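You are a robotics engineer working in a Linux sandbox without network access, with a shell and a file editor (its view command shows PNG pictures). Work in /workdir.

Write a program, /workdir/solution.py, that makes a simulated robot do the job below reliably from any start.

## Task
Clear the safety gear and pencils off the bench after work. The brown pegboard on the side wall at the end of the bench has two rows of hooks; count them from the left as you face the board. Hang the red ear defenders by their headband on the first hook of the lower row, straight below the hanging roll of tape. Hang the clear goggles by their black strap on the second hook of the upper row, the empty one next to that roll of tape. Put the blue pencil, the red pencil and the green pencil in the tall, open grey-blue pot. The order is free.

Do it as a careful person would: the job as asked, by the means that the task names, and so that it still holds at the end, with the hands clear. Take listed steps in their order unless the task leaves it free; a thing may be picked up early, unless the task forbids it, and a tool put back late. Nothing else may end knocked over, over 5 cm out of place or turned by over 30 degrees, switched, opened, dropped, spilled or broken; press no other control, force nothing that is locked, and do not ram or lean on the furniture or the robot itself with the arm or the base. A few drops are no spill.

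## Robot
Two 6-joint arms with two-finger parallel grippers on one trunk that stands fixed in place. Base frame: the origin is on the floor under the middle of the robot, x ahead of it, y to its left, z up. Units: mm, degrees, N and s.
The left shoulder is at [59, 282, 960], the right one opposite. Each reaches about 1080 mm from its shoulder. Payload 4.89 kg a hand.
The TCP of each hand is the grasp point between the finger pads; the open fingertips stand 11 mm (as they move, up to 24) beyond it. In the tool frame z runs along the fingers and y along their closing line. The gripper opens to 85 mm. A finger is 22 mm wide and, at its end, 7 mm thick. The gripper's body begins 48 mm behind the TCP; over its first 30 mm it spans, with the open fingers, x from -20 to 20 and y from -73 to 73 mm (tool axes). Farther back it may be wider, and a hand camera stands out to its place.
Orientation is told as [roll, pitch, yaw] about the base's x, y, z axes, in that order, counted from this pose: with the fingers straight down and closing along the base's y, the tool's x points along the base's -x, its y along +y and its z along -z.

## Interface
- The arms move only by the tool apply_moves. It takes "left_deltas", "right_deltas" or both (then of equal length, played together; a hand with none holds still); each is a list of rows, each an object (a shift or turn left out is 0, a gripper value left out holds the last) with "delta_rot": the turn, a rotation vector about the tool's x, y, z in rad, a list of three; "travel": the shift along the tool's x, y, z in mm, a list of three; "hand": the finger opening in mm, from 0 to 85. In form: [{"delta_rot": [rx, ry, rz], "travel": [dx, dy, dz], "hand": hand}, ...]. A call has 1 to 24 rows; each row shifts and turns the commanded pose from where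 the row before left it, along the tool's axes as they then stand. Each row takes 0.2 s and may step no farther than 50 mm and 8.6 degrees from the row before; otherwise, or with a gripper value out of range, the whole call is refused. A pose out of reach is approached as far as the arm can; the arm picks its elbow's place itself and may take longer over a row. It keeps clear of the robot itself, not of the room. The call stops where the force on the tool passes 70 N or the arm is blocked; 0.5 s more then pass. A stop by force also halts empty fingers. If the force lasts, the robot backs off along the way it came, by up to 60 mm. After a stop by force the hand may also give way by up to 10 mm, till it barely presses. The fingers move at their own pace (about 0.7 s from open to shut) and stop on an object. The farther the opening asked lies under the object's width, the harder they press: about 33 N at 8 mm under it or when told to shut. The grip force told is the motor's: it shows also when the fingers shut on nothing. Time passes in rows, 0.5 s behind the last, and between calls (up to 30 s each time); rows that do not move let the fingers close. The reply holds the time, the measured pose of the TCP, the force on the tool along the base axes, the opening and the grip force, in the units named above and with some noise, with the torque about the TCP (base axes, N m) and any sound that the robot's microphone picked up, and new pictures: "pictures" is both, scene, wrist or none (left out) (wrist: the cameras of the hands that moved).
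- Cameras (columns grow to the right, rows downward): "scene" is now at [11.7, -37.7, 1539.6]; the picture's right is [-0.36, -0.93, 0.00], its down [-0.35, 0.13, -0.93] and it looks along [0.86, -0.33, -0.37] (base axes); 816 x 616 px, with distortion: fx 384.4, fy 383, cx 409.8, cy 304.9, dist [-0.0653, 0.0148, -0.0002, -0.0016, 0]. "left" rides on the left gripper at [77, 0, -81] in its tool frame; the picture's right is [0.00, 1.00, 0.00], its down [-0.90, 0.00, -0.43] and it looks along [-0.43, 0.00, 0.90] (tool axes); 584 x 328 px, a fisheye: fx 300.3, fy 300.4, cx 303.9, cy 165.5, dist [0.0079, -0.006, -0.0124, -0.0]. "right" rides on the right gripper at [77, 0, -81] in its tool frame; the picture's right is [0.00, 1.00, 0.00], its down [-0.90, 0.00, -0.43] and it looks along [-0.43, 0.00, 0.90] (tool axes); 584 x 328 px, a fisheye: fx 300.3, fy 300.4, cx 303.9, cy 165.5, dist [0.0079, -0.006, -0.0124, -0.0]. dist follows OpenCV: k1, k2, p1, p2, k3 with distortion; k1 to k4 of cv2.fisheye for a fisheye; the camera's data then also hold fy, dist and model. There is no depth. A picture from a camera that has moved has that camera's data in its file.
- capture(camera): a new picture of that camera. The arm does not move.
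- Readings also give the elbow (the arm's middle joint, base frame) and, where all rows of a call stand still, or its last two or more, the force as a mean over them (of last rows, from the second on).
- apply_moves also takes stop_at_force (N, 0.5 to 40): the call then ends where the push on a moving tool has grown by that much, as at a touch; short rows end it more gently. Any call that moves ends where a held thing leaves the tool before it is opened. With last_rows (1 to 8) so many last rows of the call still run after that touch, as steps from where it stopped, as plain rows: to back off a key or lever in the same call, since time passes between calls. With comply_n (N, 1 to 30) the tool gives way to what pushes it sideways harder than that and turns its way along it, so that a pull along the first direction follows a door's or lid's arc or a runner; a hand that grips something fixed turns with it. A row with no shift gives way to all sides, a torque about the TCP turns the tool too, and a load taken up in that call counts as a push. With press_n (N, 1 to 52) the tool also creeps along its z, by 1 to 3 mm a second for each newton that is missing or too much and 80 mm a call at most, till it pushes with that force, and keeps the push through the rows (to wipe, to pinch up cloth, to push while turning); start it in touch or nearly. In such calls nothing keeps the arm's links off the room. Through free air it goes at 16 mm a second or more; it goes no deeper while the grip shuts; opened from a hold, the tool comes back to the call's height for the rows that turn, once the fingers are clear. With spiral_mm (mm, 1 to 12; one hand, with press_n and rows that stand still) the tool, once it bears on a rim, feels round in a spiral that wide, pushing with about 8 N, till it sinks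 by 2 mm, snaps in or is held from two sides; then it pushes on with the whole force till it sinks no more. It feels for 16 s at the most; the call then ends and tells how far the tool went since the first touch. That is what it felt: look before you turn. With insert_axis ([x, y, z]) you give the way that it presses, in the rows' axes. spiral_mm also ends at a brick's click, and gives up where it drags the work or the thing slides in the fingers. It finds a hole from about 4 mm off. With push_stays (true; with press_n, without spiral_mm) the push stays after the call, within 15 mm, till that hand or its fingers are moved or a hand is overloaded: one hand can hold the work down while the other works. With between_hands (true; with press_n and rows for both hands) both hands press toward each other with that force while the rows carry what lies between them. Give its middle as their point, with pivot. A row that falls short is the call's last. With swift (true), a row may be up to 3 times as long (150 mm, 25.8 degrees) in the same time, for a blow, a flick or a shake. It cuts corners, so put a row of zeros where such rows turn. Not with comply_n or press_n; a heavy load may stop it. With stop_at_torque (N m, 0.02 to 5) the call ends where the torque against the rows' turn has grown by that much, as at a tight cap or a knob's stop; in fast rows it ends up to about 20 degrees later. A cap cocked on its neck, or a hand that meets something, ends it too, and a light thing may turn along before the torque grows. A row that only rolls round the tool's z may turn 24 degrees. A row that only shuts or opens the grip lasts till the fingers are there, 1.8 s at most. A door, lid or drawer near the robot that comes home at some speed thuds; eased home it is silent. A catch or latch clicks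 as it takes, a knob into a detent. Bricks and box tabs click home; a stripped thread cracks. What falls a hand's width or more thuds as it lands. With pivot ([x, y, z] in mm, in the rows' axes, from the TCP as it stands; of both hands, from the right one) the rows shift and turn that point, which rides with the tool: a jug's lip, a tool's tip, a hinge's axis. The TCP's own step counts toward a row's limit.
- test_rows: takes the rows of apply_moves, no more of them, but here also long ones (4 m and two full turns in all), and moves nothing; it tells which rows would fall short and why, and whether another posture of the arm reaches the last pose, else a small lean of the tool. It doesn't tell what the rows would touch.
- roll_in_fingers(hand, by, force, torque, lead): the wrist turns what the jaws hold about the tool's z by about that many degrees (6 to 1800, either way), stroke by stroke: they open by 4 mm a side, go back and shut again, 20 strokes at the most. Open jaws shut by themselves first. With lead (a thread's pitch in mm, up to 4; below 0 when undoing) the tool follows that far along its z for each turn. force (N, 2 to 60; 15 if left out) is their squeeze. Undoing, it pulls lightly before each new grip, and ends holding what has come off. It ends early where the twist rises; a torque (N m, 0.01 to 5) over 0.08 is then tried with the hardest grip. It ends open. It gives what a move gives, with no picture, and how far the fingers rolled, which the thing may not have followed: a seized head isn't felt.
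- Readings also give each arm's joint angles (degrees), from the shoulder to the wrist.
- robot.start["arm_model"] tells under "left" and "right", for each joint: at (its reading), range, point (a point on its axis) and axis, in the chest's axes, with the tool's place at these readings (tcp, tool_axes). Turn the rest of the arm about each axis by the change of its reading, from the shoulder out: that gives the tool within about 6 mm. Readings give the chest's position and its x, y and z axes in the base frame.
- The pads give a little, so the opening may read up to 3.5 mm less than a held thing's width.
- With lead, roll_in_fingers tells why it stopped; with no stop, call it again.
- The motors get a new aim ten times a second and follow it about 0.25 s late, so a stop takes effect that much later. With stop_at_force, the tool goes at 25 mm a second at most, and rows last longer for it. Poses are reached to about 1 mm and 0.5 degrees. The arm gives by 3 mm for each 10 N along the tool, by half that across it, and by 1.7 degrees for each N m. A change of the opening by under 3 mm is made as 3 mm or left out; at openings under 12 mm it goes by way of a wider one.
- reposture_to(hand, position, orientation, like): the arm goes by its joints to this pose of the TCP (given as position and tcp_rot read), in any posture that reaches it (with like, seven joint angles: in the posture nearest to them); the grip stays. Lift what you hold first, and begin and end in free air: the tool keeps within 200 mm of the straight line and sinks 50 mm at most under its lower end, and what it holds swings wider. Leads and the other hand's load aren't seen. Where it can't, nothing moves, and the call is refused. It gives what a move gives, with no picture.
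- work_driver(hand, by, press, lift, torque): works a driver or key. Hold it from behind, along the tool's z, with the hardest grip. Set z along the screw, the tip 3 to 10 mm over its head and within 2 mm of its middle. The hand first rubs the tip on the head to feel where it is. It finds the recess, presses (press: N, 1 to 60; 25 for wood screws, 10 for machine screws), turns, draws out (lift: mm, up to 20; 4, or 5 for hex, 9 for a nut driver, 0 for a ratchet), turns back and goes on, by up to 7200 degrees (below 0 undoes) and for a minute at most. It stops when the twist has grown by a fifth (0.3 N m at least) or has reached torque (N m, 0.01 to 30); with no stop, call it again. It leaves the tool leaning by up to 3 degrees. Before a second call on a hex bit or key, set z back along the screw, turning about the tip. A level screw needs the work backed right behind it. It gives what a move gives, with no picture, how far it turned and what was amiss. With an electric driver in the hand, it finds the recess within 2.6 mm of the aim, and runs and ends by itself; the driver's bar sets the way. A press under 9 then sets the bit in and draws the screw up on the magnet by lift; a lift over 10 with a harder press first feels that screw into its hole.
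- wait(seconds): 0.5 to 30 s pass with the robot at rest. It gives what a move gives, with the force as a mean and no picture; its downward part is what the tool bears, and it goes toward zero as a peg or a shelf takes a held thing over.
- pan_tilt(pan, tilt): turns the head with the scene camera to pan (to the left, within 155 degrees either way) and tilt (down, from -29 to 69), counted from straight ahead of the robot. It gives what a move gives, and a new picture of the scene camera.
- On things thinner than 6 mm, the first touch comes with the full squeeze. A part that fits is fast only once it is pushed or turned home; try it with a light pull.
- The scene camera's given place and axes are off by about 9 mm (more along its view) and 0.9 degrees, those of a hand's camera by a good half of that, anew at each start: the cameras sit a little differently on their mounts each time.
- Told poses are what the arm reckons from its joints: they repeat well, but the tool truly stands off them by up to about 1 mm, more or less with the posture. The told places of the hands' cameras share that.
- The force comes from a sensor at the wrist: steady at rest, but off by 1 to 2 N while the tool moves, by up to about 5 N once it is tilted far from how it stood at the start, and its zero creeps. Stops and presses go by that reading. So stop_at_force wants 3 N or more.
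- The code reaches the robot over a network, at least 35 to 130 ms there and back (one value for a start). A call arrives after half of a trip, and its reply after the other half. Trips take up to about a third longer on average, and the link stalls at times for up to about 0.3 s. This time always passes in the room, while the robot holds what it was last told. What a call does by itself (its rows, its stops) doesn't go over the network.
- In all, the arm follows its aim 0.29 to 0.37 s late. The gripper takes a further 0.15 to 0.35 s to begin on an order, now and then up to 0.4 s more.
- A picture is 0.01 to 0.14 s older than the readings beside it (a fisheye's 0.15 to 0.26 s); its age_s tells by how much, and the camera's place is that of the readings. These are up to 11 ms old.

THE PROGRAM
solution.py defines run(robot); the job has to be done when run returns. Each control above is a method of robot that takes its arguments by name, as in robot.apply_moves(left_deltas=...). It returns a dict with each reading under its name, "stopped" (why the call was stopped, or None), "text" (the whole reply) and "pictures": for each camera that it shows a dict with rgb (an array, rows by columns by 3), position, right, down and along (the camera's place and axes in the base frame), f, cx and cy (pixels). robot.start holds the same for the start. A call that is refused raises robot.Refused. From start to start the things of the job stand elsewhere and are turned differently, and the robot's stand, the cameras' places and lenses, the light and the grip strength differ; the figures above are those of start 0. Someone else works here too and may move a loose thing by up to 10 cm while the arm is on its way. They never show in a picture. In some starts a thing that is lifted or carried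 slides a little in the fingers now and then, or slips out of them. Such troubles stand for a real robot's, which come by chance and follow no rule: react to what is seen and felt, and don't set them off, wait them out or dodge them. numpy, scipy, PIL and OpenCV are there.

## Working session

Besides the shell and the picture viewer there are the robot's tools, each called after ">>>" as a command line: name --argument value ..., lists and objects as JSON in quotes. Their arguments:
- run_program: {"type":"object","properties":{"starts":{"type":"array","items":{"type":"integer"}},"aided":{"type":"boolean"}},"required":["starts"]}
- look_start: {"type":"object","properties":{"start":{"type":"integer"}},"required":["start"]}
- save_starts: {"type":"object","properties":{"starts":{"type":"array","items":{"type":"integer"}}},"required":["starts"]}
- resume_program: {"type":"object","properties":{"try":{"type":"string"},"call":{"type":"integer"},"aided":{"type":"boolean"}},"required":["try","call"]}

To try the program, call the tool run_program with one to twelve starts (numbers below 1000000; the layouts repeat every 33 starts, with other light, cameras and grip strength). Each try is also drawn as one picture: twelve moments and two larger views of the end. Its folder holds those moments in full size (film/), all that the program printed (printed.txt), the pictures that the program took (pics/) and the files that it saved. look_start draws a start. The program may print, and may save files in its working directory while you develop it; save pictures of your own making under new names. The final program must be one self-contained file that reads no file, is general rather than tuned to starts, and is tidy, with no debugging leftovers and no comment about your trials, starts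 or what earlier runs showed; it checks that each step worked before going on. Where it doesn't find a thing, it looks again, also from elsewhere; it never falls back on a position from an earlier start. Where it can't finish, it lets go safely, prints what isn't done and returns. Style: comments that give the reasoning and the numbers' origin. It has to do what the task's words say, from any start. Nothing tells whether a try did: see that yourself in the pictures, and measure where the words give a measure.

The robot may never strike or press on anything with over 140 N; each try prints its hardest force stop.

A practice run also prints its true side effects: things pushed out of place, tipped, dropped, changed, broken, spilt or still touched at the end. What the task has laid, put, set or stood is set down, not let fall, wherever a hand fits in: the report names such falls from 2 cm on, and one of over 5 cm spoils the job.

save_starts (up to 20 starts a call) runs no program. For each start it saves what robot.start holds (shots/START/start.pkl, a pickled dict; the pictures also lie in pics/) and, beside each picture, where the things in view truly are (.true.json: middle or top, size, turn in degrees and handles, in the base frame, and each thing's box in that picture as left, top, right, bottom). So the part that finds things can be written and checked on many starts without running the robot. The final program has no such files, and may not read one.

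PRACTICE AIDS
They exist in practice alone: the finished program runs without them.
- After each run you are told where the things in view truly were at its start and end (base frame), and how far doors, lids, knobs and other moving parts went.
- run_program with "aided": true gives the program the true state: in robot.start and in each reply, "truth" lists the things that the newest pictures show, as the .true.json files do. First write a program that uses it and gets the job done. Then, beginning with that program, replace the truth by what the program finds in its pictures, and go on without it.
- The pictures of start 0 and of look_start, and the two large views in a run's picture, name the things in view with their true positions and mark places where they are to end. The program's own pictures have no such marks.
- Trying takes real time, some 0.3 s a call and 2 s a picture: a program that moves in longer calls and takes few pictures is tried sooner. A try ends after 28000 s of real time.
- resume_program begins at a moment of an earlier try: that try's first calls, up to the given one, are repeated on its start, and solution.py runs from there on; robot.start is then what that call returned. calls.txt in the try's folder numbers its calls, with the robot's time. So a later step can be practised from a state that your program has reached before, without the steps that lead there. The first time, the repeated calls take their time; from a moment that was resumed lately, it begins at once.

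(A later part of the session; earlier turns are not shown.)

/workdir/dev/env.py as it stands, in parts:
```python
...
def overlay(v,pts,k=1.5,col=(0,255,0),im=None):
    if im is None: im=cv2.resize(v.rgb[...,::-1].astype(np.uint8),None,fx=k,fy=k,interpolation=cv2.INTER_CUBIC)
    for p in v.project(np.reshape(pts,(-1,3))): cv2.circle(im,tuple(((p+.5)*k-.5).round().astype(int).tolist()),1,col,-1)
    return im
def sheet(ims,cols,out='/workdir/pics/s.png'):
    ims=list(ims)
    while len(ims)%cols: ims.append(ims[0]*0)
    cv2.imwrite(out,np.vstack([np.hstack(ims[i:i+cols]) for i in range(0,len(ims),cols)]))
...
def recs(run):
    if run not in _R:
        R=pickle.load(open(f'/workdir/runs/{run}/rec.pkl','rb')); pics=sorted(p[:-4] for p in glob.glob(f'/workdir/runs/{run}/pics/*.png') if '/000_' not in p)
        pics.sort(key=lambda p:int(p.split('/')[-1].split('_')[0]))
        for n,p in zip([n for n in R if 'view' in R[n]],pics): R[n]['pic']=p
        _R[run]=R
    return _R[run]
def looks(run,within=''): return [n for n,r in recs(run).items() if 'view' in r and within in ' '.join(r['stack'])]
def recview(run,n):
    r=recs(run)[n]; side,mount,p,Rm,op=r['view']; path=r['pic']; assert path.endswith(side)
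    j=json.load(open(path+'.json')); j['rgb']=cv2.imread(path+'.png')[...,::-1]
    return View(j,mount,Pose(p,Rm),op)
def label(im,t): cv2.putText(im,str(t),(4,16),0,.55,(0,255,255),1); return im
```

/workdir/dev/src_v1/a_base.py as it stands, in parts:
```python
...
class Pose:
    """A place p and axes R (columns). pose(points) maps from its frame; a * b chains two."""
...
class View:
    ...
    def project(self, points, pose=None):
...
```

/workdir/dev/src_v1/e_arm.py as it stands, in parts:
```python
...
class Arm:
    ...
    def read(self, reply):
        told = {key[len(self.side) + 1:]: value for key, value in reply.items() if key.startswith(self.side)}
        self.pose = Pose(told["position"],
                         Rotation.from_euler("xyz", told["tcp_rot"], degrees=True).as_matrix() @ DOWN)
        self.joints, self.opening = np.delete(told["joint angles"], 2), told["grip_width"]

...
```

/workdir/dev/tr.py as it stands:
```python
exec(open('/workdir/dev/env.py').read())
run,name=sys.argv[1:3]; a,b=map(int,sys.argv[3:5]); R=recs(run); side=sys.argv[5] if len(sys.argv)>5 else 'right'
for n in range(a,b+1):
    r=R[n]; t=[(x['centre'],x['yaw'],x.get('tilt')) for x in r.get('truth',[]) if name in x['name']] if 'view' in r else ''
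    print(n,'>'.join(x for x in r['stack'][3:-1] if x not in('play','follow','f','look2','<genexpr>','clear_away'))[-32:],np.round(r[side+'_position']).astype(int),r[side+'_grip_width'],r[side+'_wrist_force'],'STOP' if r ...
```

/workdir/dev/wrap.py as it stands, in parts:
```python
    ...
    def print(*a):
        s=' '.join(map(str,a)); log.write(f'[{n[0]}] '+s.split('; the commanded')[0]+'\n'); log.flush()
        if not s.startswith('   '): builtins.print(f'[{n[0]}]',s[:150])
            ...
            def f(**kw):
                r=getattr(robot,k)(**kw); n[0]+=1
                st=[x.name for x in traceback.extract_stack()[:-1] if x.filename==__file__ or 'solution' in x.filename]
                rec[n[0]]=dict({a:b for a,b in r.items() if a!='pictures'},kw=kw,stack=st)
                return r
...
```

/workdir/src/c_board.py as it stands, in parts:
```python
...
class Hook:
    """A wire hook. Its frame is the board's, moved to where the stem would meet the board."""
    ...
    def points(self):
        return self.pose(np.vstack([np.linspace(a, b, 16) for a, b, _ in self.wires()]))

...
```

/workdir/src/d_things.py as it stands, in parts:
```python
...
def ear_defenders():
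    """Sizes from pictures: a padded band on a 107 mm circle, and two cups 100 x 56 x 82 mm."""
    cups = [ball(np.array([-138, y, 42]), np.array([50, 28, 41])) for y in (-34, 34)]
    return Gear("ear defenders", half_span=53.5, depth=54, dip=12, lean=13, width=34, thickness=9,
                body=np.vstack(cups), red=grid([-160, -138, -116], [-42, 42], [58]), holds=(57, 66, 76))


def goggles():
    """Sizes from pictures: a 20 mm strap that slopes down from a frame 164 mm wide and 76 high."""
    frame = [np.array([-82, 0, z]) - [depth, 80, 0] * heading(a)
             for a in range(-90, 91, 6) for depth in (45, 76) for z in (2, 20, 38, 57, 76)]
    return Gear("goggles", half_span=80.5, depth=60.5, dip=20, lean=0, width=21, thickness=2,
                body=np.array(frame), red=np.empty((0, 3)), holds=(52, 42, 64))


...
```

>>> run_program --starts '[47,63,60,51,35,62]' --aided true

```text
start 47: the program ran to its end; ended at 776 s after 261 calls; force stops 0; side effects: none; picture: runs/015_start47/film.png
truly, at the start (base frame, mm): ear defenders middle [694.0, -386.0, 891.0], turned -179.0 degrees; safety goggles middle [728.0, -164.0, 887.0], turned 5.0 degrees; top second tool board hook top [501.0, -778.0, 1656.0], turned -180.0 degrees; worn pencil middle [620.0, 50.0, 854.0], turned 90.0 degrees; blue brush pot middle [752.0, 37.0, 920.0], turned -103.0 degrees; worn pencil middle [670.0, 50.0, 854.0], turned 90.0 degrees; worn pencil middle [805.0, 203.0, 854.0], turned 73.0 degrees; porcelain mill jar middle [700.0, 404.0, 895.0], turned 90.0 degrees
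truly, at the end (base frame, mm): safety goggles middle [500.0, -772.0, 1579.0], turned 180.0 degrees; top second tool board hook top [501.0, -778.0, 1656.0], turned -180.0 degrees; worn pencil middle [761.0, 53.0, 938.0], turned -137.0 degrees; blue brush pot middle [752.0, 37.0, 920.0], turned -103.0 degrees; worn pencil middle [771.0, 42.0, 938.0], turned -127.0 degrees; worn pencil middle [751.0, 32.0, 931.0], turned 135.0 degrees; g clamp middle [429.0, -812.0, 1377.0], turned -9.0 degrees; cross screwdriver middle [195.0, -781.0, 1360.0], turned -132.0 degrees
truly, parts that move: three roll mill gap dial turns from 0 (shut) to 60 (open) degrees: 0 at the start, 0 to 0 on the way, 0 at the end; front jar roller turns from 0 (shut) to 360 (open) degrees: 0 at the start, 0 to 0 on the way, 0 at the end; jar mill speed dial turns from 0 (shut) to 120 (open) degrees: 0 at the start, 0 to 0 on the way, 0 at the end; feed roller of the mill turns from 0 (shut) to 360 (open) degrees: 0 at the start, 0 to 0 on the way, 0 at the end; back jar roller turns from 0 (shut) to 360 (open) degrees: 0 at the start, 0 to 0 on the way, 0 at the end; three roll mill run switch turns from -7 (shut) to 7 (open) degrees: -7 at the start, -7 to -7 on the way, -7 at the end; roller guard turns from 0 (shut) to 95 (open) degrees: -0 at the start, -0 to -0 on the way, -0 at the end; middle roller of the mill turns from 0 (shut) to 360 (open) degrees: -0 at the start, -0 to -0 on the way, -0 at the end
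[76] ear defenders: the right arm was stopped: stopped in row 12 (right hand): the held thing left the tool; the commanded pose is now the measured one
[261] All done.

start 63: the program ran to its end; ended at 1512 s after 583 calls; force stops 0; side effects: none; picture: runs/015_start63/film.png
truly, at the start (base frame, mm): ear defenders middle [700.0, -470.0, 891.0], turned 90.0 degrees; bottom left tool board hook top [678.0, -878.0, 1453.0], turned -180.0 degrees; safety goggles middle [710.0, -280.0, 887.0], turned 90.0 degrees; top second tool board hook top [501.0, -878.0, 1656.0], turned -180.0 degrees; worn pencil middle [729.0, 136.0, 854.0], turned -105.0 degrees; blue brush pot middle [780.0, -109.0, 920.0], turned 18.0 degrees; worn pencil middle [621.0, 20.0, 854.0], turned -81.0 degrees; worn pencil middle [812.0, 216.0, 854.0], turned -78.0 degrees; porcelain mill jar middle [700.0, 304.0, 895.0], turned 90.0 degrees; open ended tube middle [679.0, 430.0, 862.0], turned 0.0 degrees
truly, at the end (base frame, mm): ear defenders middle [680.0, -870.0, 1368.0], turned 179.0 degrees; safety goggles middle [504.0, -872.0, 1580.0], turned -179.0 degrees; top second tool board hook top [501.0, -878.0, 1656.0], turned -180.0 degrees; worn pencil middle [776.0, -134.0, 938.0], turned -40.0 degrees; blue brush pot middle [781.0, -112.0, 920.0], turned 14.0 degrees; worn pencil middle [786.0, -124.0, 935.0], turned 125.0 degrees; worn pencil middle [748.0, 204.0, 854.0], turned -86.0 degrees
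truly, parts that move: front jar roller turns from 0 (shut) to 360 (open) degrees: 0 at the start, 0 to 0 on the way, 0 at the end; three roll mill gap dial turns from 0 (shut) to 60 (open) degrees: 0 at the start, 0 to 0 on the way, 0 at the end; back jar roller turns from 0 (shut) to 360 (open) degrees: 0 at the start, 0 to 0 on the way, 0 at the end; sieve shaker start button slides from 0 (shut) to 4 (open) mm: -0 at the start, -0 to -0 on the way, -0 at the end; pigment sample drawer slides from 0 (shut) to 335 (open) mm: 0 at the start, 0 to 0 on the way, 0 at the end; jar mill speed dial turns from 0 (shut) to 120 (open) degrees: 0 at the start, 0 to 0 on the way, 0 at the end; feed roller of the mill turns from 0 (shut) to 360 (open) degrees: 0 at the start, 0 to 0 on the way, 0 at the end; roller guard turns from 0 (shut) to 95 (open) degrees: -0 at the start, -0 to -0 on the way, -0 at the end
[70] ear defenders: the ear defenders is not where it was
[99] ear defenders: the loop has met something on its way over the hook
[154] ear defenders: the loop has met something on its way over the hook
[209] ear defenders: the loop has met something on its way over the hook
[264] ear defenders: the loop has met something on its way over the hook
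[377] green pencil: the green pencil is lost from view
[446] green pencil: not found
[569] green pencil: not found
[583] Not done: green pencil

start 60: the program ran to its end; ended at 857 s after 307 calls; force stops 0; side effects: none; picture: runs/015_start60/film.png
truly, at the start (base frame, mm): ear defenders middle [682.0, -356.0, 891.0], turned 78.0 degrees; safety goggles middle [710.0, -180.0, 887.0], turned 90.0 degrees; top second tool board hook top [501.0, -778.0, 1656.0], turned -180.0 degrees; worn pencil middle [803.0, 76.0, 854.0], turned -4.0 degrees; blue brush pot middle [763.0, -28.0, 920.0], turned -176.0 degrees; worn pencil middle [616.0, 14.0, 854.0], turned 117.0 degrees; worn pencil middle [799.0, 384.0, 854.0], turned 91.0 degrees; porcelain mill jar middle [700.0, 404.0, 895.0], turned 90.0 degrees
truly, at the end (base frame, mm): ear defenders middle [679.0, -772.0, 1368.0], turned -173.0 degrees; safety goggles middle [500.0, -773.0, 1579.0], turned 180.0 degrees; top second tool board hook top [501.0, -778.0, 1656.0], turned -180.0 degrees; worn pencil middle [765.0, -26.0, 931.0], turned -123.0 degrees; blue brush pot middle [763.0, -28.0, 920.0], turned -176.0 degrees; worn pencil middle [781.0, -33.0, 939.0], turned -52.0 degrees; worn pencil middle [759.0, -41.0, 935.0], turned -47.0 degrees; g clamp middle [429.0, -812.0, 1377.0], turned -9.0 degrees
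truly, parts that move: three roll mill gap dial turns from 0 (shut) to 60 (open) degrees: 0 at the start, 0 to 0 on the way, 0 at the end; front jar roller turns from 0 (shut) to 360 (open) degrees: 0 at the start, 0 to 0 on the way, 0 at the end; feed roller of the mill turns from 0 (shut) to 360 (open) degrees: 0 at the start, 0 to 0 on the way, 0 at the end; back jar roller turns from 0 (shut) to 360 (open) degrees: 0 at the start, 0 to 0 on the way, 0 at the end; three roll mill run switch turns from -7 (shut) to 7 (open) degrees: -7 at the start, -7 to -7 on the way, -7 at the end; roller guard turns from 0 (shut) to 95 (open) degrees: -0 at the start, -0 to -0 on the way, -0 at the end; middle roller of the mill turns from 0 (shut) to 360 (open) degrees: -0 at the start, -0 to -0 on the way, -0 at the end; sieve shaker start button slides from 0 (shut) to 4 (open) mm: -0 at the start, -0 to -0 on the way, -0 at the end
[88] ear defenders: the right arm was stopped: stopped in row 6 (right hand): the arm was blocked (forearm on something outside); the commanded pose is now
[147] goggles: no clear way to the hook
[254] green pencil: the green pencil is not where it was
[307] All done.

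start 51: the program ran to its end; ended at 760 s after 270 calls; force stops 0; side effects: none; picture: runs/015_start51/film.png
truly, at the start (base frame, mm): ear defenders middle [750.0, -370.0, 891.0], turned 90.0 degrees; safety goggles middle [790.0, -186.0, 887.0], turned -167.0 degrees; top second tool board hook top [551.0, -778.0, 1656.0], turned -180.0 degrees; worn pencil middle [647.0, 173.0, 854.0], turned -112.0 degrees; blue brush pot middle [824.0, 84.0, 920.0], turned 13.0 degrees; worn pencil middle [728.0, 114.0, 854.0], turned 87.0 degrees; worn pencil middle [714.0, 305.0, 854.0], turned 5.0 degrees; porcelain mill jar middle [750.0, 404.0, 895.0], turned 90.0 degrees
truly, at the end (base frame, mm): ear defenders middle [728.0, -769.0, 1369.0], turned -174.0 degrees; safety goggles middle [552.0, -771.0, 1580.0], turned -176.0 degrees; top second tool board hook top [551.0, -778.0, 1656.0], turned -180.0 degrees; worn pencil middle [832.0, 87.0, 932.0], turned 123.0 degrees; blue brush pot middle [824.0, 84.0, 920.0], turned 13.0 degrees; worn pencil middle [826.0, 64.0, 939.0], turned -46.0 degrees; worn pencil middle [824.0, 77.0, 935.0], turned 133.0 degrees; cross screwdriver middle [245.0, -781.0, 1360.0], turned -132.0 degrees; g clamp middle [479.0, -812.0, 1377.0], turned -9.0 degrees
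truly, parts that move: three roll mill gap dial turns from 0 (shut) to 60 (open) degrees: 0 at the start, 0 to 0 on the way, 0 at the end; front jar roller turns from 0 (shut) to 360 (open) degrees: 0 at the start, 0 to 0 on the way, 0 at the end; jar mill speed dial turns from 0 (shut) to 120 (open) degrees: 0 at the start, 0 to 0 on the way, 0 at the end; feed roller of the mill turns from 0 (shut) to 360 (open) degrees: 0 at the start, 0 to 0 on the way, 0 at the end; three roll mill run switch turns from -7 (shut) to 7 (open) degrees: -7 at the start, -7 to -7 on the way, -7 at the end; roller guard turns from 0 (shut) to 95 (open) degrees: -0 at the start, -0 to -0 on the way, -0 at the end; sieve shaker start button slides from 0 (shut) to 4 (open) mm: -0 at the start, -0 to -0 on the way, -0 at the end; sieve shaker timer dial turns from 0 (shut) to 60 (open) degrees: 0 at the start, 0 to 0 on the way, 0 at the end
[215] green pencil: the left arm was stopped: stopped in row 13 (left hand): the held thing left the tool; the commanded pose is now the measured one
[270] All done.

start 35: the program ran to its end; ended at 720 s after 264 calls; force stops 0; side effects: none; picture: runs/015_start35/film.png
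truly, at the start (base frame, mm): ear defenders middle [700.0, -370.0, 891.0], turned 90.0 degrees; safety goggles middle [638.0, -187.0, 887.0], turned 15.0 degrees; top second tool board hook top [501.0, -778.0, 1656.0], turned -180.0 degrees; worn pencil middle [734.0, 183.0, 854.0], turned 179.0 degrees; blue brush pot middle [803.0, 22.0, 920.0], turned 90.0 degrees; worn pencil middle [700.0, 41.0, 854.0], turned -97.0 degrees; worn pencil middle [668.0, 242.0, 854.0], turned 166.0 degrees; porcelain mill jar middle [700.0, 404.0, 895.0], turned 90.0 degrees
truly, at the end (base frame, mm): ear defenders middle [683.0, -769.0, 1368.0], turned -177.0 degrees; safety goggles middle [501.0, -771.0, 1579.0], turned -180.0 degrees; top second tool board hook top [501.0, -778.0, 1656.0], turned -180.0 degrees; worn pencil middle [802.0, 31.0, 934.0], turned 47.0 degrees; blue brush pot middle [803.0, 22.0, 920.0], turned 90.0 degrees; worn pencil middle [814.0, 8.0, 938.0], turned 133.0 degrees; worn pencil middle [812.0, 26.0, 932.0], turned 130.0 degrees; g clamp middle [429.0, -812.0, 1377.0], turned -9.0 degrees
truly, parts that move: three roll mill gap dial turns from 0 (shut) to 60 (open) degrees: 0 at the start, 0 to 0 on the way, 0 at the end; front jar roller turns from 0 (shut) to 360 (open) degrees: 0 at the start, 0 to 0 on the way, 0 at the end; feed roller of the mill turns from 0 (shut) to 360 (open) degrees: 0 at the start, 0 to 0 on the way, 0 at the end; back jar roller turns from 0 (shut) to 360 (open) degrees: 0 at the start, 0 to 0 on the way, 0 at the end; three roll mill run switch turns from -7 (shut) to 7 (open) degrees: -7 at the start, -7 to -7 on the way, -7 at the end; roller guard turns from 0 (shut) to 95 (open) degrees: -0 at the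 start, -0 to -0 on the way, -0 at the end; middle roller of the mill turns from 0 (shut) to 360 (open) degrees: -0 at the start, -0 to -0 on the way, -0 at the end; sieve shaker start button slides from 0 (shut) to 4 (open) mm: -0 at the start, -0 to -0 on the way, -0 at the end
[75] goggles: the right arm was stopped: stopped in row 7 (right hand): the held thing left the tool; the commanded pose is now the measured one
[95] goggles: no clear way to the hook
[264] All done.

start 62: the program ran to its end; ended at 847 s after 291 calls; force stops 0; side effects: none; picture: runs/015_start62/film.png
truly, at the start (base frame, mm): ear defenders middle [700.0, -370.0, 891.0], turned 90.0 degrees; safety goggles middle [771.0, -178.0, 887.0], turned 2.0 degrees; top second tool board hook top [501.0, -778.0, 1656.0], turned -180.0 degrees; worn pencil middle [633.0, 275.0, 854.0], turned -174.0 degrees; blue brush pot middle [778.0, -8.0, 920.0], turned 143.0 degrees; worn pencil middle [695.0, 158.0, 854.0], turned -69.0 degrees; worn pencil middle [610.0, 139.0, 854.0], turned -108.0 degrees; porcelain mill jar middle [700.0, 404.0, 895.0], turned 90.0 degrees
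truly, at the end (base frame, mm): ear defenders middle [681.0, -769.0, 1368.0], turned -174.0 degrees; safety goggles middle [500.0, -770.0, 1580.0], turned -162.0 degrees; top second tool board hook top [501.0, -778.0, 1656.0], turned -180.0 degrees; worn pencil middle [776.0, 2.0, 935.0], turned 49.0 degrees; blue brush pot middle [778.0, -8.0, 920.0], turned 143.0 degrees; worn pencil middle [788.0, -11.0, 934.0], turned 137.0 degrees; worn pencil middle [786.0, -2.0, 932.0], turned 142.0 degrees; g clamp middle [429.0, -812.0, 1377.0], turned -9.0 degrees
truly, parts that move: three roll mill gap dial turns from 0 (shut) to 60 (open) degrees: 0 at the start, 0 to 0 on the way, 0 at the end; front jar roller turns from 0 (shut) to 360 (open) degrees: 0 at the start, 0 to 0 on the way, 0 at the end; feed roller of the mill turns from 0 (shut) to 360 (open) degrees: 0 at the start, 0 to 0 on the way, 0 at the end; back jar roller turns from 0 (shut) to 360 (open) degrees: 0 at the start, 0 to 0 on the way, 0 at the end; jar mill speed dial turns from 0 (shut) to 120 (open) degrees: 0 at the start, 0 to 0 on the way, 0 at the end; three roll mill run switch turns from -7 (shut) to 7 (open) degrees: -7 at the start, -7 to -7 on the way, -7 at the end; roller guard turns from 0 (shut) to 95 (open) degrees: -0 at the start, -0 to -0 on the way, -0 at the end; middle roller of the mill turns from 0 (shut) to 360 (open) degrees: -0 at the start, -0 to -0 on the way, -0 at the end
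[99] goggles: the goggles is not where it was
[117] goggles: the goggles is not where it was
[142] goggles: no clear way to the hook
[291] All done.
```

```bash
cd /workdir && ls runs | grep 015 && sed -n '7,75p' runs/015_start63/log.txt | cut -c1-130
```

```text
015_start35
015_start47
015_start51
015_start60
015_start62
015_start63
[38]    find red pencil 0.3 612.0 27.0 99
[38]    aligned red pencil 0.9 1.0 1
[38]    find green pencil 0.28 800.0 221.0 102
[38]    aligned green pencil 0.49 1.0 2
[55]    hook ear defenders 0.26 [ 673.3 -915.1 1441.6] 5 [ 670.4 -905.7 1448.6]
[64]    hook goggles 0.42 [ 504.4 -930.6 1650.3] 4 [ 506.5 -926.9 1651.5]
[68]    refit ear defenders 0.37 [3.1 0.6]
[70]    refit ear defenders 0.03 [6.4 0. ]
[70] ear defenders: the ear defenders is not where it was
[82]    find ear defenders 0.89 0.37 True
[85]    refit ear defenders 0.35 [0.2 2.4]
[87]    refit ear defenders 0.29 [2.3 0.8]
[89]    reach ear defenders right [ 0.1  0.7 -0.1] [-24. -46.  29.] 30
[90]    width 10.5
[92]    held ear defenders 0.64 [7.6 3.6]
[96]    held ear defenders 0.68 [1.7 1.2]
[98]    held ear defenders 0.66 [2.8 2.2]
[99]    stopped: stopped in row 9 (right hand): the force on the tool changed by as much as was asked
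[99] ear defenders: the loop has met something on its way over the hook
[108]    stopped: stopped in row 4 (right hand): the force on the tool changed by as much as was asked
[119]    find ear defenders 0.9 0.45 True
[136]    hook ear defenders 0.28 [ 673.6 -915.4 1441.6] 5 [ 672.2 -909.8 1448.1]
[140]    refit ear defenders 0.34 [2.6 1. ]
[142]    refit ear defenders 0.29 [1.  0.6]
[144]    reach ear defenders right [-0.5 -0.2  0.3] [-24. -46.  29.] 30
[145]    width 10.5
[147]    held ear defenders 0.65 [6.8 3.3]
[151]    held ear defenders 0.67 [1.9 1.6]
[153]    held ear defenders 0.66 [2.2 2.3]
[154]    stopped: stopped in row 9 (right hand): the force on the tool changed by as much as was asked
[154] ear defenders: the loop has met something on its way over the hook
[163]    stopped: stopped in row 4 (right hand): the force on the tool changed by as much as was asked
[174]    find ear defenders 0.91 0.46 True
[191]    hook ear defenders 0.27 [ 673.2 -915.2 1441.5] 5 [ 670.8 -906.9 1448.7]
[195]    refit ear defenders 0.37 [1.7 0.4]
[197]    refit ear defenders 0.31 [1.5 1.3]
[199]    reach ear defenders right [ 0.4  0.1 -0.3] [-24. -46.  29.] 30
[200]    width 10.5
[202]    held ear defenders 0.66 [8.2 5.1]
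[206]    held ear defenders 0.67 [2.5 2.8]
[208]    held ear defenders 0.64 [1.  0.6]
[209]    stopped: stopped in row 9 (right hand): the force on the tool changed by as much as was asked
[209] ear defenders: the loop has met something on its way over the hook
[218]    stopped: stopped in row 4 (right hand): the force on the tool changed by as much as was asked
[229]    find ear defenders 0.91 0.47 True
[246]    hook ear defenders 0.26 [ 673.6 -915.2 1441.8] 5 [ 670.2 -905.3 1449. ]
[250]    refit ear defenders 0.36 [2.5 1.2]
[252]    refit ear defenders 0.31 [2.4 2. ]
[254]    reach ear defenders right [ 0.1 -0.7  0.5] [-24. -46.  29.] 30
[255]    width 10.5
[257]    held ear defenders 0.66 [7.4 4.4]
[261]    held ear defenders 0.66 [1.3 1.4]
[263]    held ear defenders 0.64 [1.7 1.3]
[264]    stopped: stopped in row 9 (right hand): the force on the tool changed by as much as was asked
[264] ear defenders: the loop has met something on its way over the hook
[273]    stopped: stopped in row 4 (right hand): the force on the tool changed by as much as was asked
[278]    refit goggles 0.57 [7.2 2. ]
[280]    refit goggles 0.56 [9.5 5.6]
[282]    reach goggles right [0.3 0.  0.1] [-23. -64.  29.] 30
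[283]    width 6.5
[285]    held goggles 0.75 [3.6 1.1]
[289]    held goggles 0.76 [4.4 2.2]
[291]    held goggles 0.73 [2.9 2.3]
[293]    held goggles 0.71 [1.3 1.3]
[295]    stopped: stopped in row 8 (right hand): the force on the tool changed by as much as was asked
[295]    borne True 2.5 0 [  9.9  -1.8 -32. ]
[302]    hangs goggles 0.66
[309]    aligned red pencil 1.08 1.0 4
[311]    aligned red pencil 1.12 1.0 0
```

```bash
cd /workdir && grep -h "hook ear\|hook gogg" runs/015_*/log.txt | cut -c1-100 | sort -u | head -20; grep -n "green" runs/015_start63/log.txt | sed -n '3,12p' | cut -c1-120; grep "hook" runs/015_start63/log.txt | tail -2
cat > dev/t26.py <<'EOF'
exec(open('/workdir/dev/env.py').read())
run='015_start63'; L=looks(run,'find_hooks'); print(L[:13]); B=np.column_stack([-X,-Y,Z])
h=Hook((-10.5,10.5)); h.pose=Pose([678.8,-928,1446],B); e=Hook((-10.5,10.5)); e.pose=Pose([673.3,-915.1,1441.6],B)
ims=[]
for n in L[:8]:
    v=recview(run,n); c=v.project(h.pose(-40*Y)).round().astype(int); k=4
    im=overlay(v,h.points()[::3],k); im=overlay(v,e.points()[::3],k,(0,0,255),im)
    im=cv2.copyMakeBorder(im,400,400,400,400,0)[c[1]*k+400-200:c[1]*k+400+200,c[0]*k+400-220:c[0]*k+400+220].copy(); ims.append(label(im,n))
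sheet(ims,4)
EOF
python dev/t26.py
```

```text
[136]    hook ear defenders 0.28 [ 673.6 -915.4 1441.6] 5 [ 672.2 -909.8 1448.1]
[191]    hook ear defenders 0.27 [ 673.2 -915.2 1441.5] 5 [ 670.8 -906.9 1448.7]
[246]    hook ear defenders 0.26 [ 673.6 -915.2 1441.8] 5 [ 670.2 -905.3 1449. ]
[483]    hook ear defenders 0.35 [ 682.4 -926.6 1447.4] 5 [ 681.3 -924.3 1445.6]
[55]    hook ear defenders 0.26 [ 673.3 -915.1 1441.6] 5 [ 670.4 -905.7 1448.6]
[55]    hook ear defenders 0.33 [ 680.8 -829.6 1445.4] 5 [ 679.1 -828.7 1441.7]
[55]    hook ear defenders 0.34 [ 679.8 -826.8 1445.9] 5 [ 678.8 -826.  1445.1]
[55]    hook ear defenders 0.36 [ 676.1 -827.4 1445.8] 5 [ 679.  -833.4 1446.5]
[55]    hook ear defenders 0.36 [ 729.4 -826.6 1447.5] 5 [ 728.2 -826.5 1446.7]
[55]    hook ear defenders 0.37 [ 681.9 -827.7 1446.4] 5 [ 681.8 -826.9 1444.7]
[64]    hook goggles 0.42 [ 504.4 -930.6 1650.3] 4 [ 506.5 -926.9 1651.5]
[65]    hook goggles 0.43 [ 503.6 -830.5 1650. ] 4 [ 504.5 -826.8 1650.1]
[65]    hook goggles 0.45 [ 502.  -828.4 1649.6] 4 [ 501.3 -828.3 1650.5]
[65]    hook goggles 0.45 [ 502.9 -833.1 1648.2] 4 [ 501.3 -829.2 1647.7]
[65]    hook goggles 0.47 [ 550.9 -829.1 1650.8] 4 [ 549.3 -823.4 1648.7]
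[65]    hook goggles 0.5 [ 499.4 -828.5 1650. ] 4 [ 496.3 -830.  1650.4]
98:[361]    aligned green pencil 0.62 1.0 0
99:[363]    aligned green pencil 0.62 1.0 0
101:[366]    reach green pencil left [-0.   0.  -0.6] [120.   3.  21.] 0
102:[377]    find green pencil 0.18 737.8106808243472 213.92832543734607 93
103:[377]    aligned green pencil 0.36 0.64 -2
104:[377] green pencil: the green pencil is lost from view
105:[387]    find green pencil 0.18 737.8106808243472 211.92832543734607 93
106:[387]    aligned green pencil 0.34 0.64 0
108:[390]    in pot green pencil 0 -0.22
110:[392]    in pot green pencil 0 -0.23
[264] ear defenders: the loop has met something on its way over the hook
[483]    hook ear defenders 0.35 [ 682.4 -926.6 1447.4] 5 [ 681.3 -924.3 1445.6]
[41, 43, 45, 47, 49, 51, 53, 55, 57, 60, 62, 64, 122]
```

View /workdir/pics/s.png

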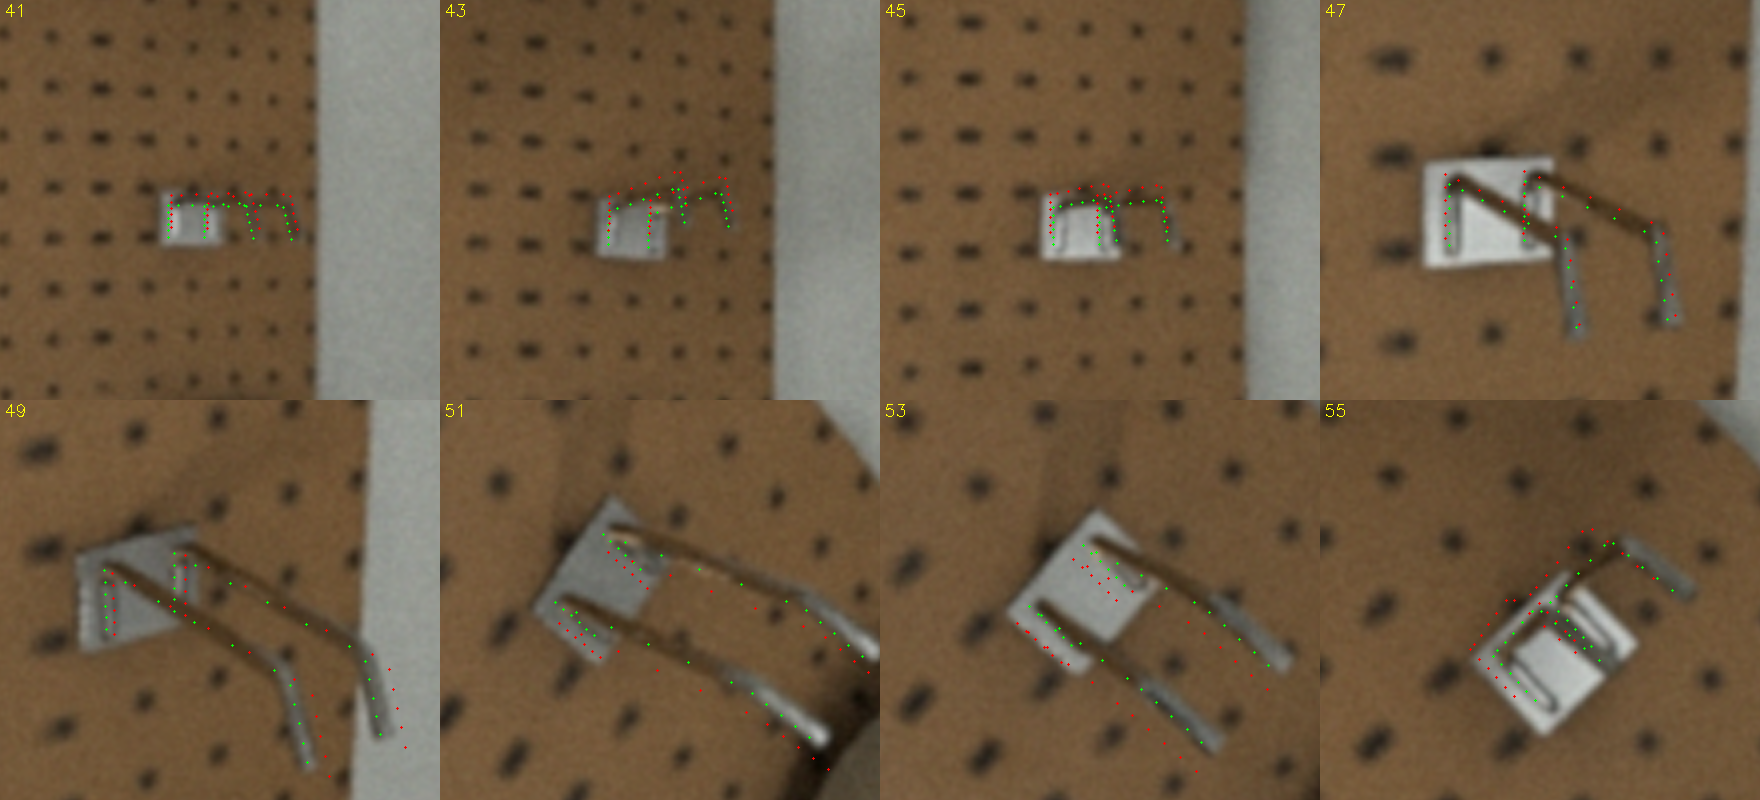

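```bash
cd /workdir && cat > dev/t27.py <<'EOF'
exec(open('/workdir/dev/env.py').read())
for run in sys.argv[1:]:
    R=recs(run); ns=[n for n,r in R.items() if 'draw_out' in r['stack'] and 'view' in r]; last=None
    for n in ns:
        t=[(x['centre'][:2],x['yaw']) for x in R[n]['truth'] if 'pencil' in x['name'] and x['centre'][2]<860]
        if t!=last: print(run,n,t); last=t
    for n,r in R.items():
        if r['stack'][-3:-2]==['draw_out'] or ('draw_out' in r['stack'] and 'reach' not in r['stack'] and 'sweep' not in r['stack']): print('    ',n,np.round(r['left_position']),r['left_wrist_force'],bool(r['stopped']))
EOF
python dev/t27.py 015_start47 015_start63 015_start60 015_start51; grep -h "reach green\|reach blue.*] 0" runs/015_start{47,60,51}/log.txt | cut -c1-90
echo; python dev/tr.py 015_start60 ear 80 92; sed -n '/^\[13[0-9]\]\|^\[14[0-9]\]/p' runs/015_start60/log.txt | cut -c1-110
```

```text
015_start47 205 [([805.0, 203.0], 73.0)]
015_start47 214 [([768.0, 224.0], 35.0)]
     211 [737. 189. 877.] [0.1, -0.2, -1.2] False
     212 [737. 189. 996.] [-0.4, -0.3, -0.6] False
015_start63 361 [([812.0, 216.0], -78.0)]
015_start63 371 [([748.0, 204.0], -86.0)]
     367 [750. 170. 878.] [1.0, 2.3, 6.7] False
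     368 [749. 171. 996.] [-0.5, 1.3, 1.5] False
015_start60 252 [([799.0, 384.0], 91.0)]
015_start60 254 [([800.0, 451.0], 91.0)]
015_start51 187 [([714.0, 305.0], 5.0)]
015_start51 197 [([718.0, 285.0], 22.0)]
     193 [646. 271. 876.] [0.3, 3.2, 3.7] False
     194 [646. 270. 995.] [0.3, 0.8, -0.4] False
[210]    reach green pencil left [ 0.4 -0.3 -0.3] [ 55. -10.  23.] 0
[229]    reach green pencil left [-0.2 -0.1 -0.2] [13.  0. 21.] 22
[274]    reach green pencil left [ 0.8 -0.1  2.7] [148.  -0.  21.] 16
[192]    reach green pencil left [-0.7  0.5  1.1] [15. 16. 22.] 0
[213]    reach green pencil left [1.1 0.3 1.4] [13.  0. 21.] 22
[237]    reach green pencil left [0.4 0.6 1.3] [13.  0. 21.] 22

80 hang [ 621 -701 1463] 10.9 [0.1, -3.1, 0.2]  
81 hang>hold>look [ 621 -701 1463] 10.9 [0.1, -3.1, 0.1]  [([664.0, -686.0, 1398.0], -170.0, 95)]
82 hang [ 620 -778 1461] 10.9 [0.6, -3.3, -0.5]  
83 hang>hold>look [ 620 -778 1461] 10.9 [0.5, -3.4, 0.0]  [([667.0, -766.0, 1399.0], -174.0, 95)]
84 hang [ 626 -775 1450] 10.9 [0.4, -3.2, 0.3] STOP 
85 hang [ 619 -780 1461] 10.9 [0.4, -3.3, -0.1]  
86 hang [ 621 -786 1463] 10.9 [0.5, -3.1, -0.1]  
87 hang>hold>look [ 621 -786 1463] 10.9 [0.4, -3.2, -0.1]  [([668.0, -774.0, 1401.0], -174.0, 96)]
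88 hang [ 621 -779 1461] 10.9 [0.1, -3.5, 0.1] STOP 
89 recover [ 621 -779 1461] 10.9 [0.3, -3.4, 0.0]  
90 recover>back_off [ 623 -783 1482] 10.9 [0.3, -3.4, -0.1]  
91 recover>back_off [ 623 -652 1481] 10.4 [0.3, -3.7, -0.3]  
92 recover [ 623 -653 1481] 10.4 [0.1, -3.7, -0.2]  
[136]    hangs ear defenders 0.76
[140]    refit goggles 0.68 [6.8 0.8]
[142]    refit goggles 0.62 [2.  1.5]
[144]    reach goggles right [0.2 0.2 0.5] [-15. -55.  29.] 30
[145]    width 5.1
[147]    held goggles 0.75 [2.2 3.6]
[147] goggles: no clear way to the hook
```

```bash
cd /workdir && cat > dev/t28.py <<'EOF'
exec(open('/workdir/dev/env.py').read())
# usage: run:n ... ; draws the fit of each look
ims=[]
for a in sys.argv[1:]:
    run,n=a.split(':'); n=int(n); n=max(k for k in looks(run) if k<=n); v=recview(run,n); r=recs(run)[n]; f=r.get('fit'); pts=np.zeros((1,3)); im=None
    if f and 'pencil' not in f['name']:
        g=ear_defenders() if 'ear' in f['name'] else goggles(); S=g.sections[::2].reshape(-1,3)
        if f['fn']=='held_fit':
            im=overlay(v,(v.tool*Pose(*f['args'][1]))(S),1.4,(0,0,255))
            if f.get('out'): pts=(v.tool*Pose(*f['out']))(S)
        else: pts=Pose(*f.get('after',f['pose']))(S)
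        print(a,n,f['fn'],r['right_grip_width'],[(x['centre'],x['yaw'],x['tilt']) for x in r['truth'] if f['name'][:3] in x['name']],np.round(r['right_position']))
    ims.append(label(overlay(v,pts,1.4,im=im),f'{run} {n}'))
sheet(ims,2)
EOF
python dev/t28.py 015_start60:147 015_start35:95 015_start62:142 015_start62:99 015_start62:117 015_start63:280; grep "held gog\|width\|refit gog" runs/015_start{35,62}/log.txt | cut -c10-70 | head -32 | paste - - 
```

```text
015_start60:147 147 held_fit 5.1 [([708.0, -182.0, 977.0], 88.0, 0)] [ 645. -129.  967.]
015_start35:95 95 held_fit 4.5 [([640.0, -187.0, 947.0], 15.0, 10)] [ 681. -113.  968.]
015_start62:142 142 held_fit 6.0 [([770.0, -176.0, 976.0], 3.0, 0)] [ 699. -132.  971.]
015_start62:99 99 refit 30.4 [([771.0, -178.0, 887.0], 2.0, 1)] [ 673. -161. 1018.]
015_start62:117 117 refit 29.9 [([771.0, -178.0, 887.0], 2.0, 1)] [ 692. -142.  935.]
015_start63:280 280 refit 30.0 [([710.0, -280.0, 887.0], 90.0, 1)] [ 659. -210.  936.]
start35/log.txt:[69]    refit goggles 0.65 [1.4 0.7]	start35/log.txt:[71]    refit goggles 0.59 [1.3 0.9]
start35/log.txt:[74]    width 4.8	start35/log.txt:[88]    refit goggles 0.64 [2.9 1.1]
start35/log.txt:[90]    refit goggles 0.59 [2.9 1.7]	start35/log.txt:[93]    width 4.8
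start35/log.txt:[95]    held goggles 0.65 [14.3 11.1]	start35/log.txt:[112]    refit goggles 0.64 [3.3 1.1]
start35/log.txt:[114]    refit goggles 0.6 [1.8 0.7]	start35/log.txt:[117]    width 4.8
start35/log.txt:[119]    held goggles 0.68 [2.7 1.2]	start35/log.txt:[123]    held goggles 0.72 [4.3 0.4]
start35/log.txt:[125]    held goggles 0.71 [1.6 0.8]	start35/log.txt:[127]    held goggles 0.69 [1.7 0.9]
start35/log.txt:[145]    width 11.1	start35/log.txt:[177]    width 8.4
start35/log.txt:[205]    width 8.1	start35/log.txt:[234]    width 8.4
start62/log.txt:[74]    width 10.9	start62/log.txt:[99]    refit goggles 0.57 [11.4  2.4]
start62/log.txt:[115]    refit goggles 0.59 [10.7  2.3]	start62/log.txt:[117]    refit goggles 0.63 [1.5 1.1]
start62/log.txt:[135]    refit goggles 0.58 [10.   1.5]	start62/log.txt:[137]    refit goggles 0.61 [0.7 0.2]
start62/log.txt:[140]    width 6.0	start62/log.txt:[142]    held goggles 0.36 [19.6 16.5]
start62/log.txt:[163]    refit goggles 0.57 [8.3 0.4]	start62/log.txt:[165]    refit goggles 0.63 [1.6 1.3]
start62/log.txt:[168]    width 6.0	start62/log.txt:[170]    held goggles 0.37 [5.5 1.7]
start62/log.txt:[176]    held goggles 0.67 [5.  4.3]	start62/log.txt:[178]    held goggles 0.7 [0.5 0.4]
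```

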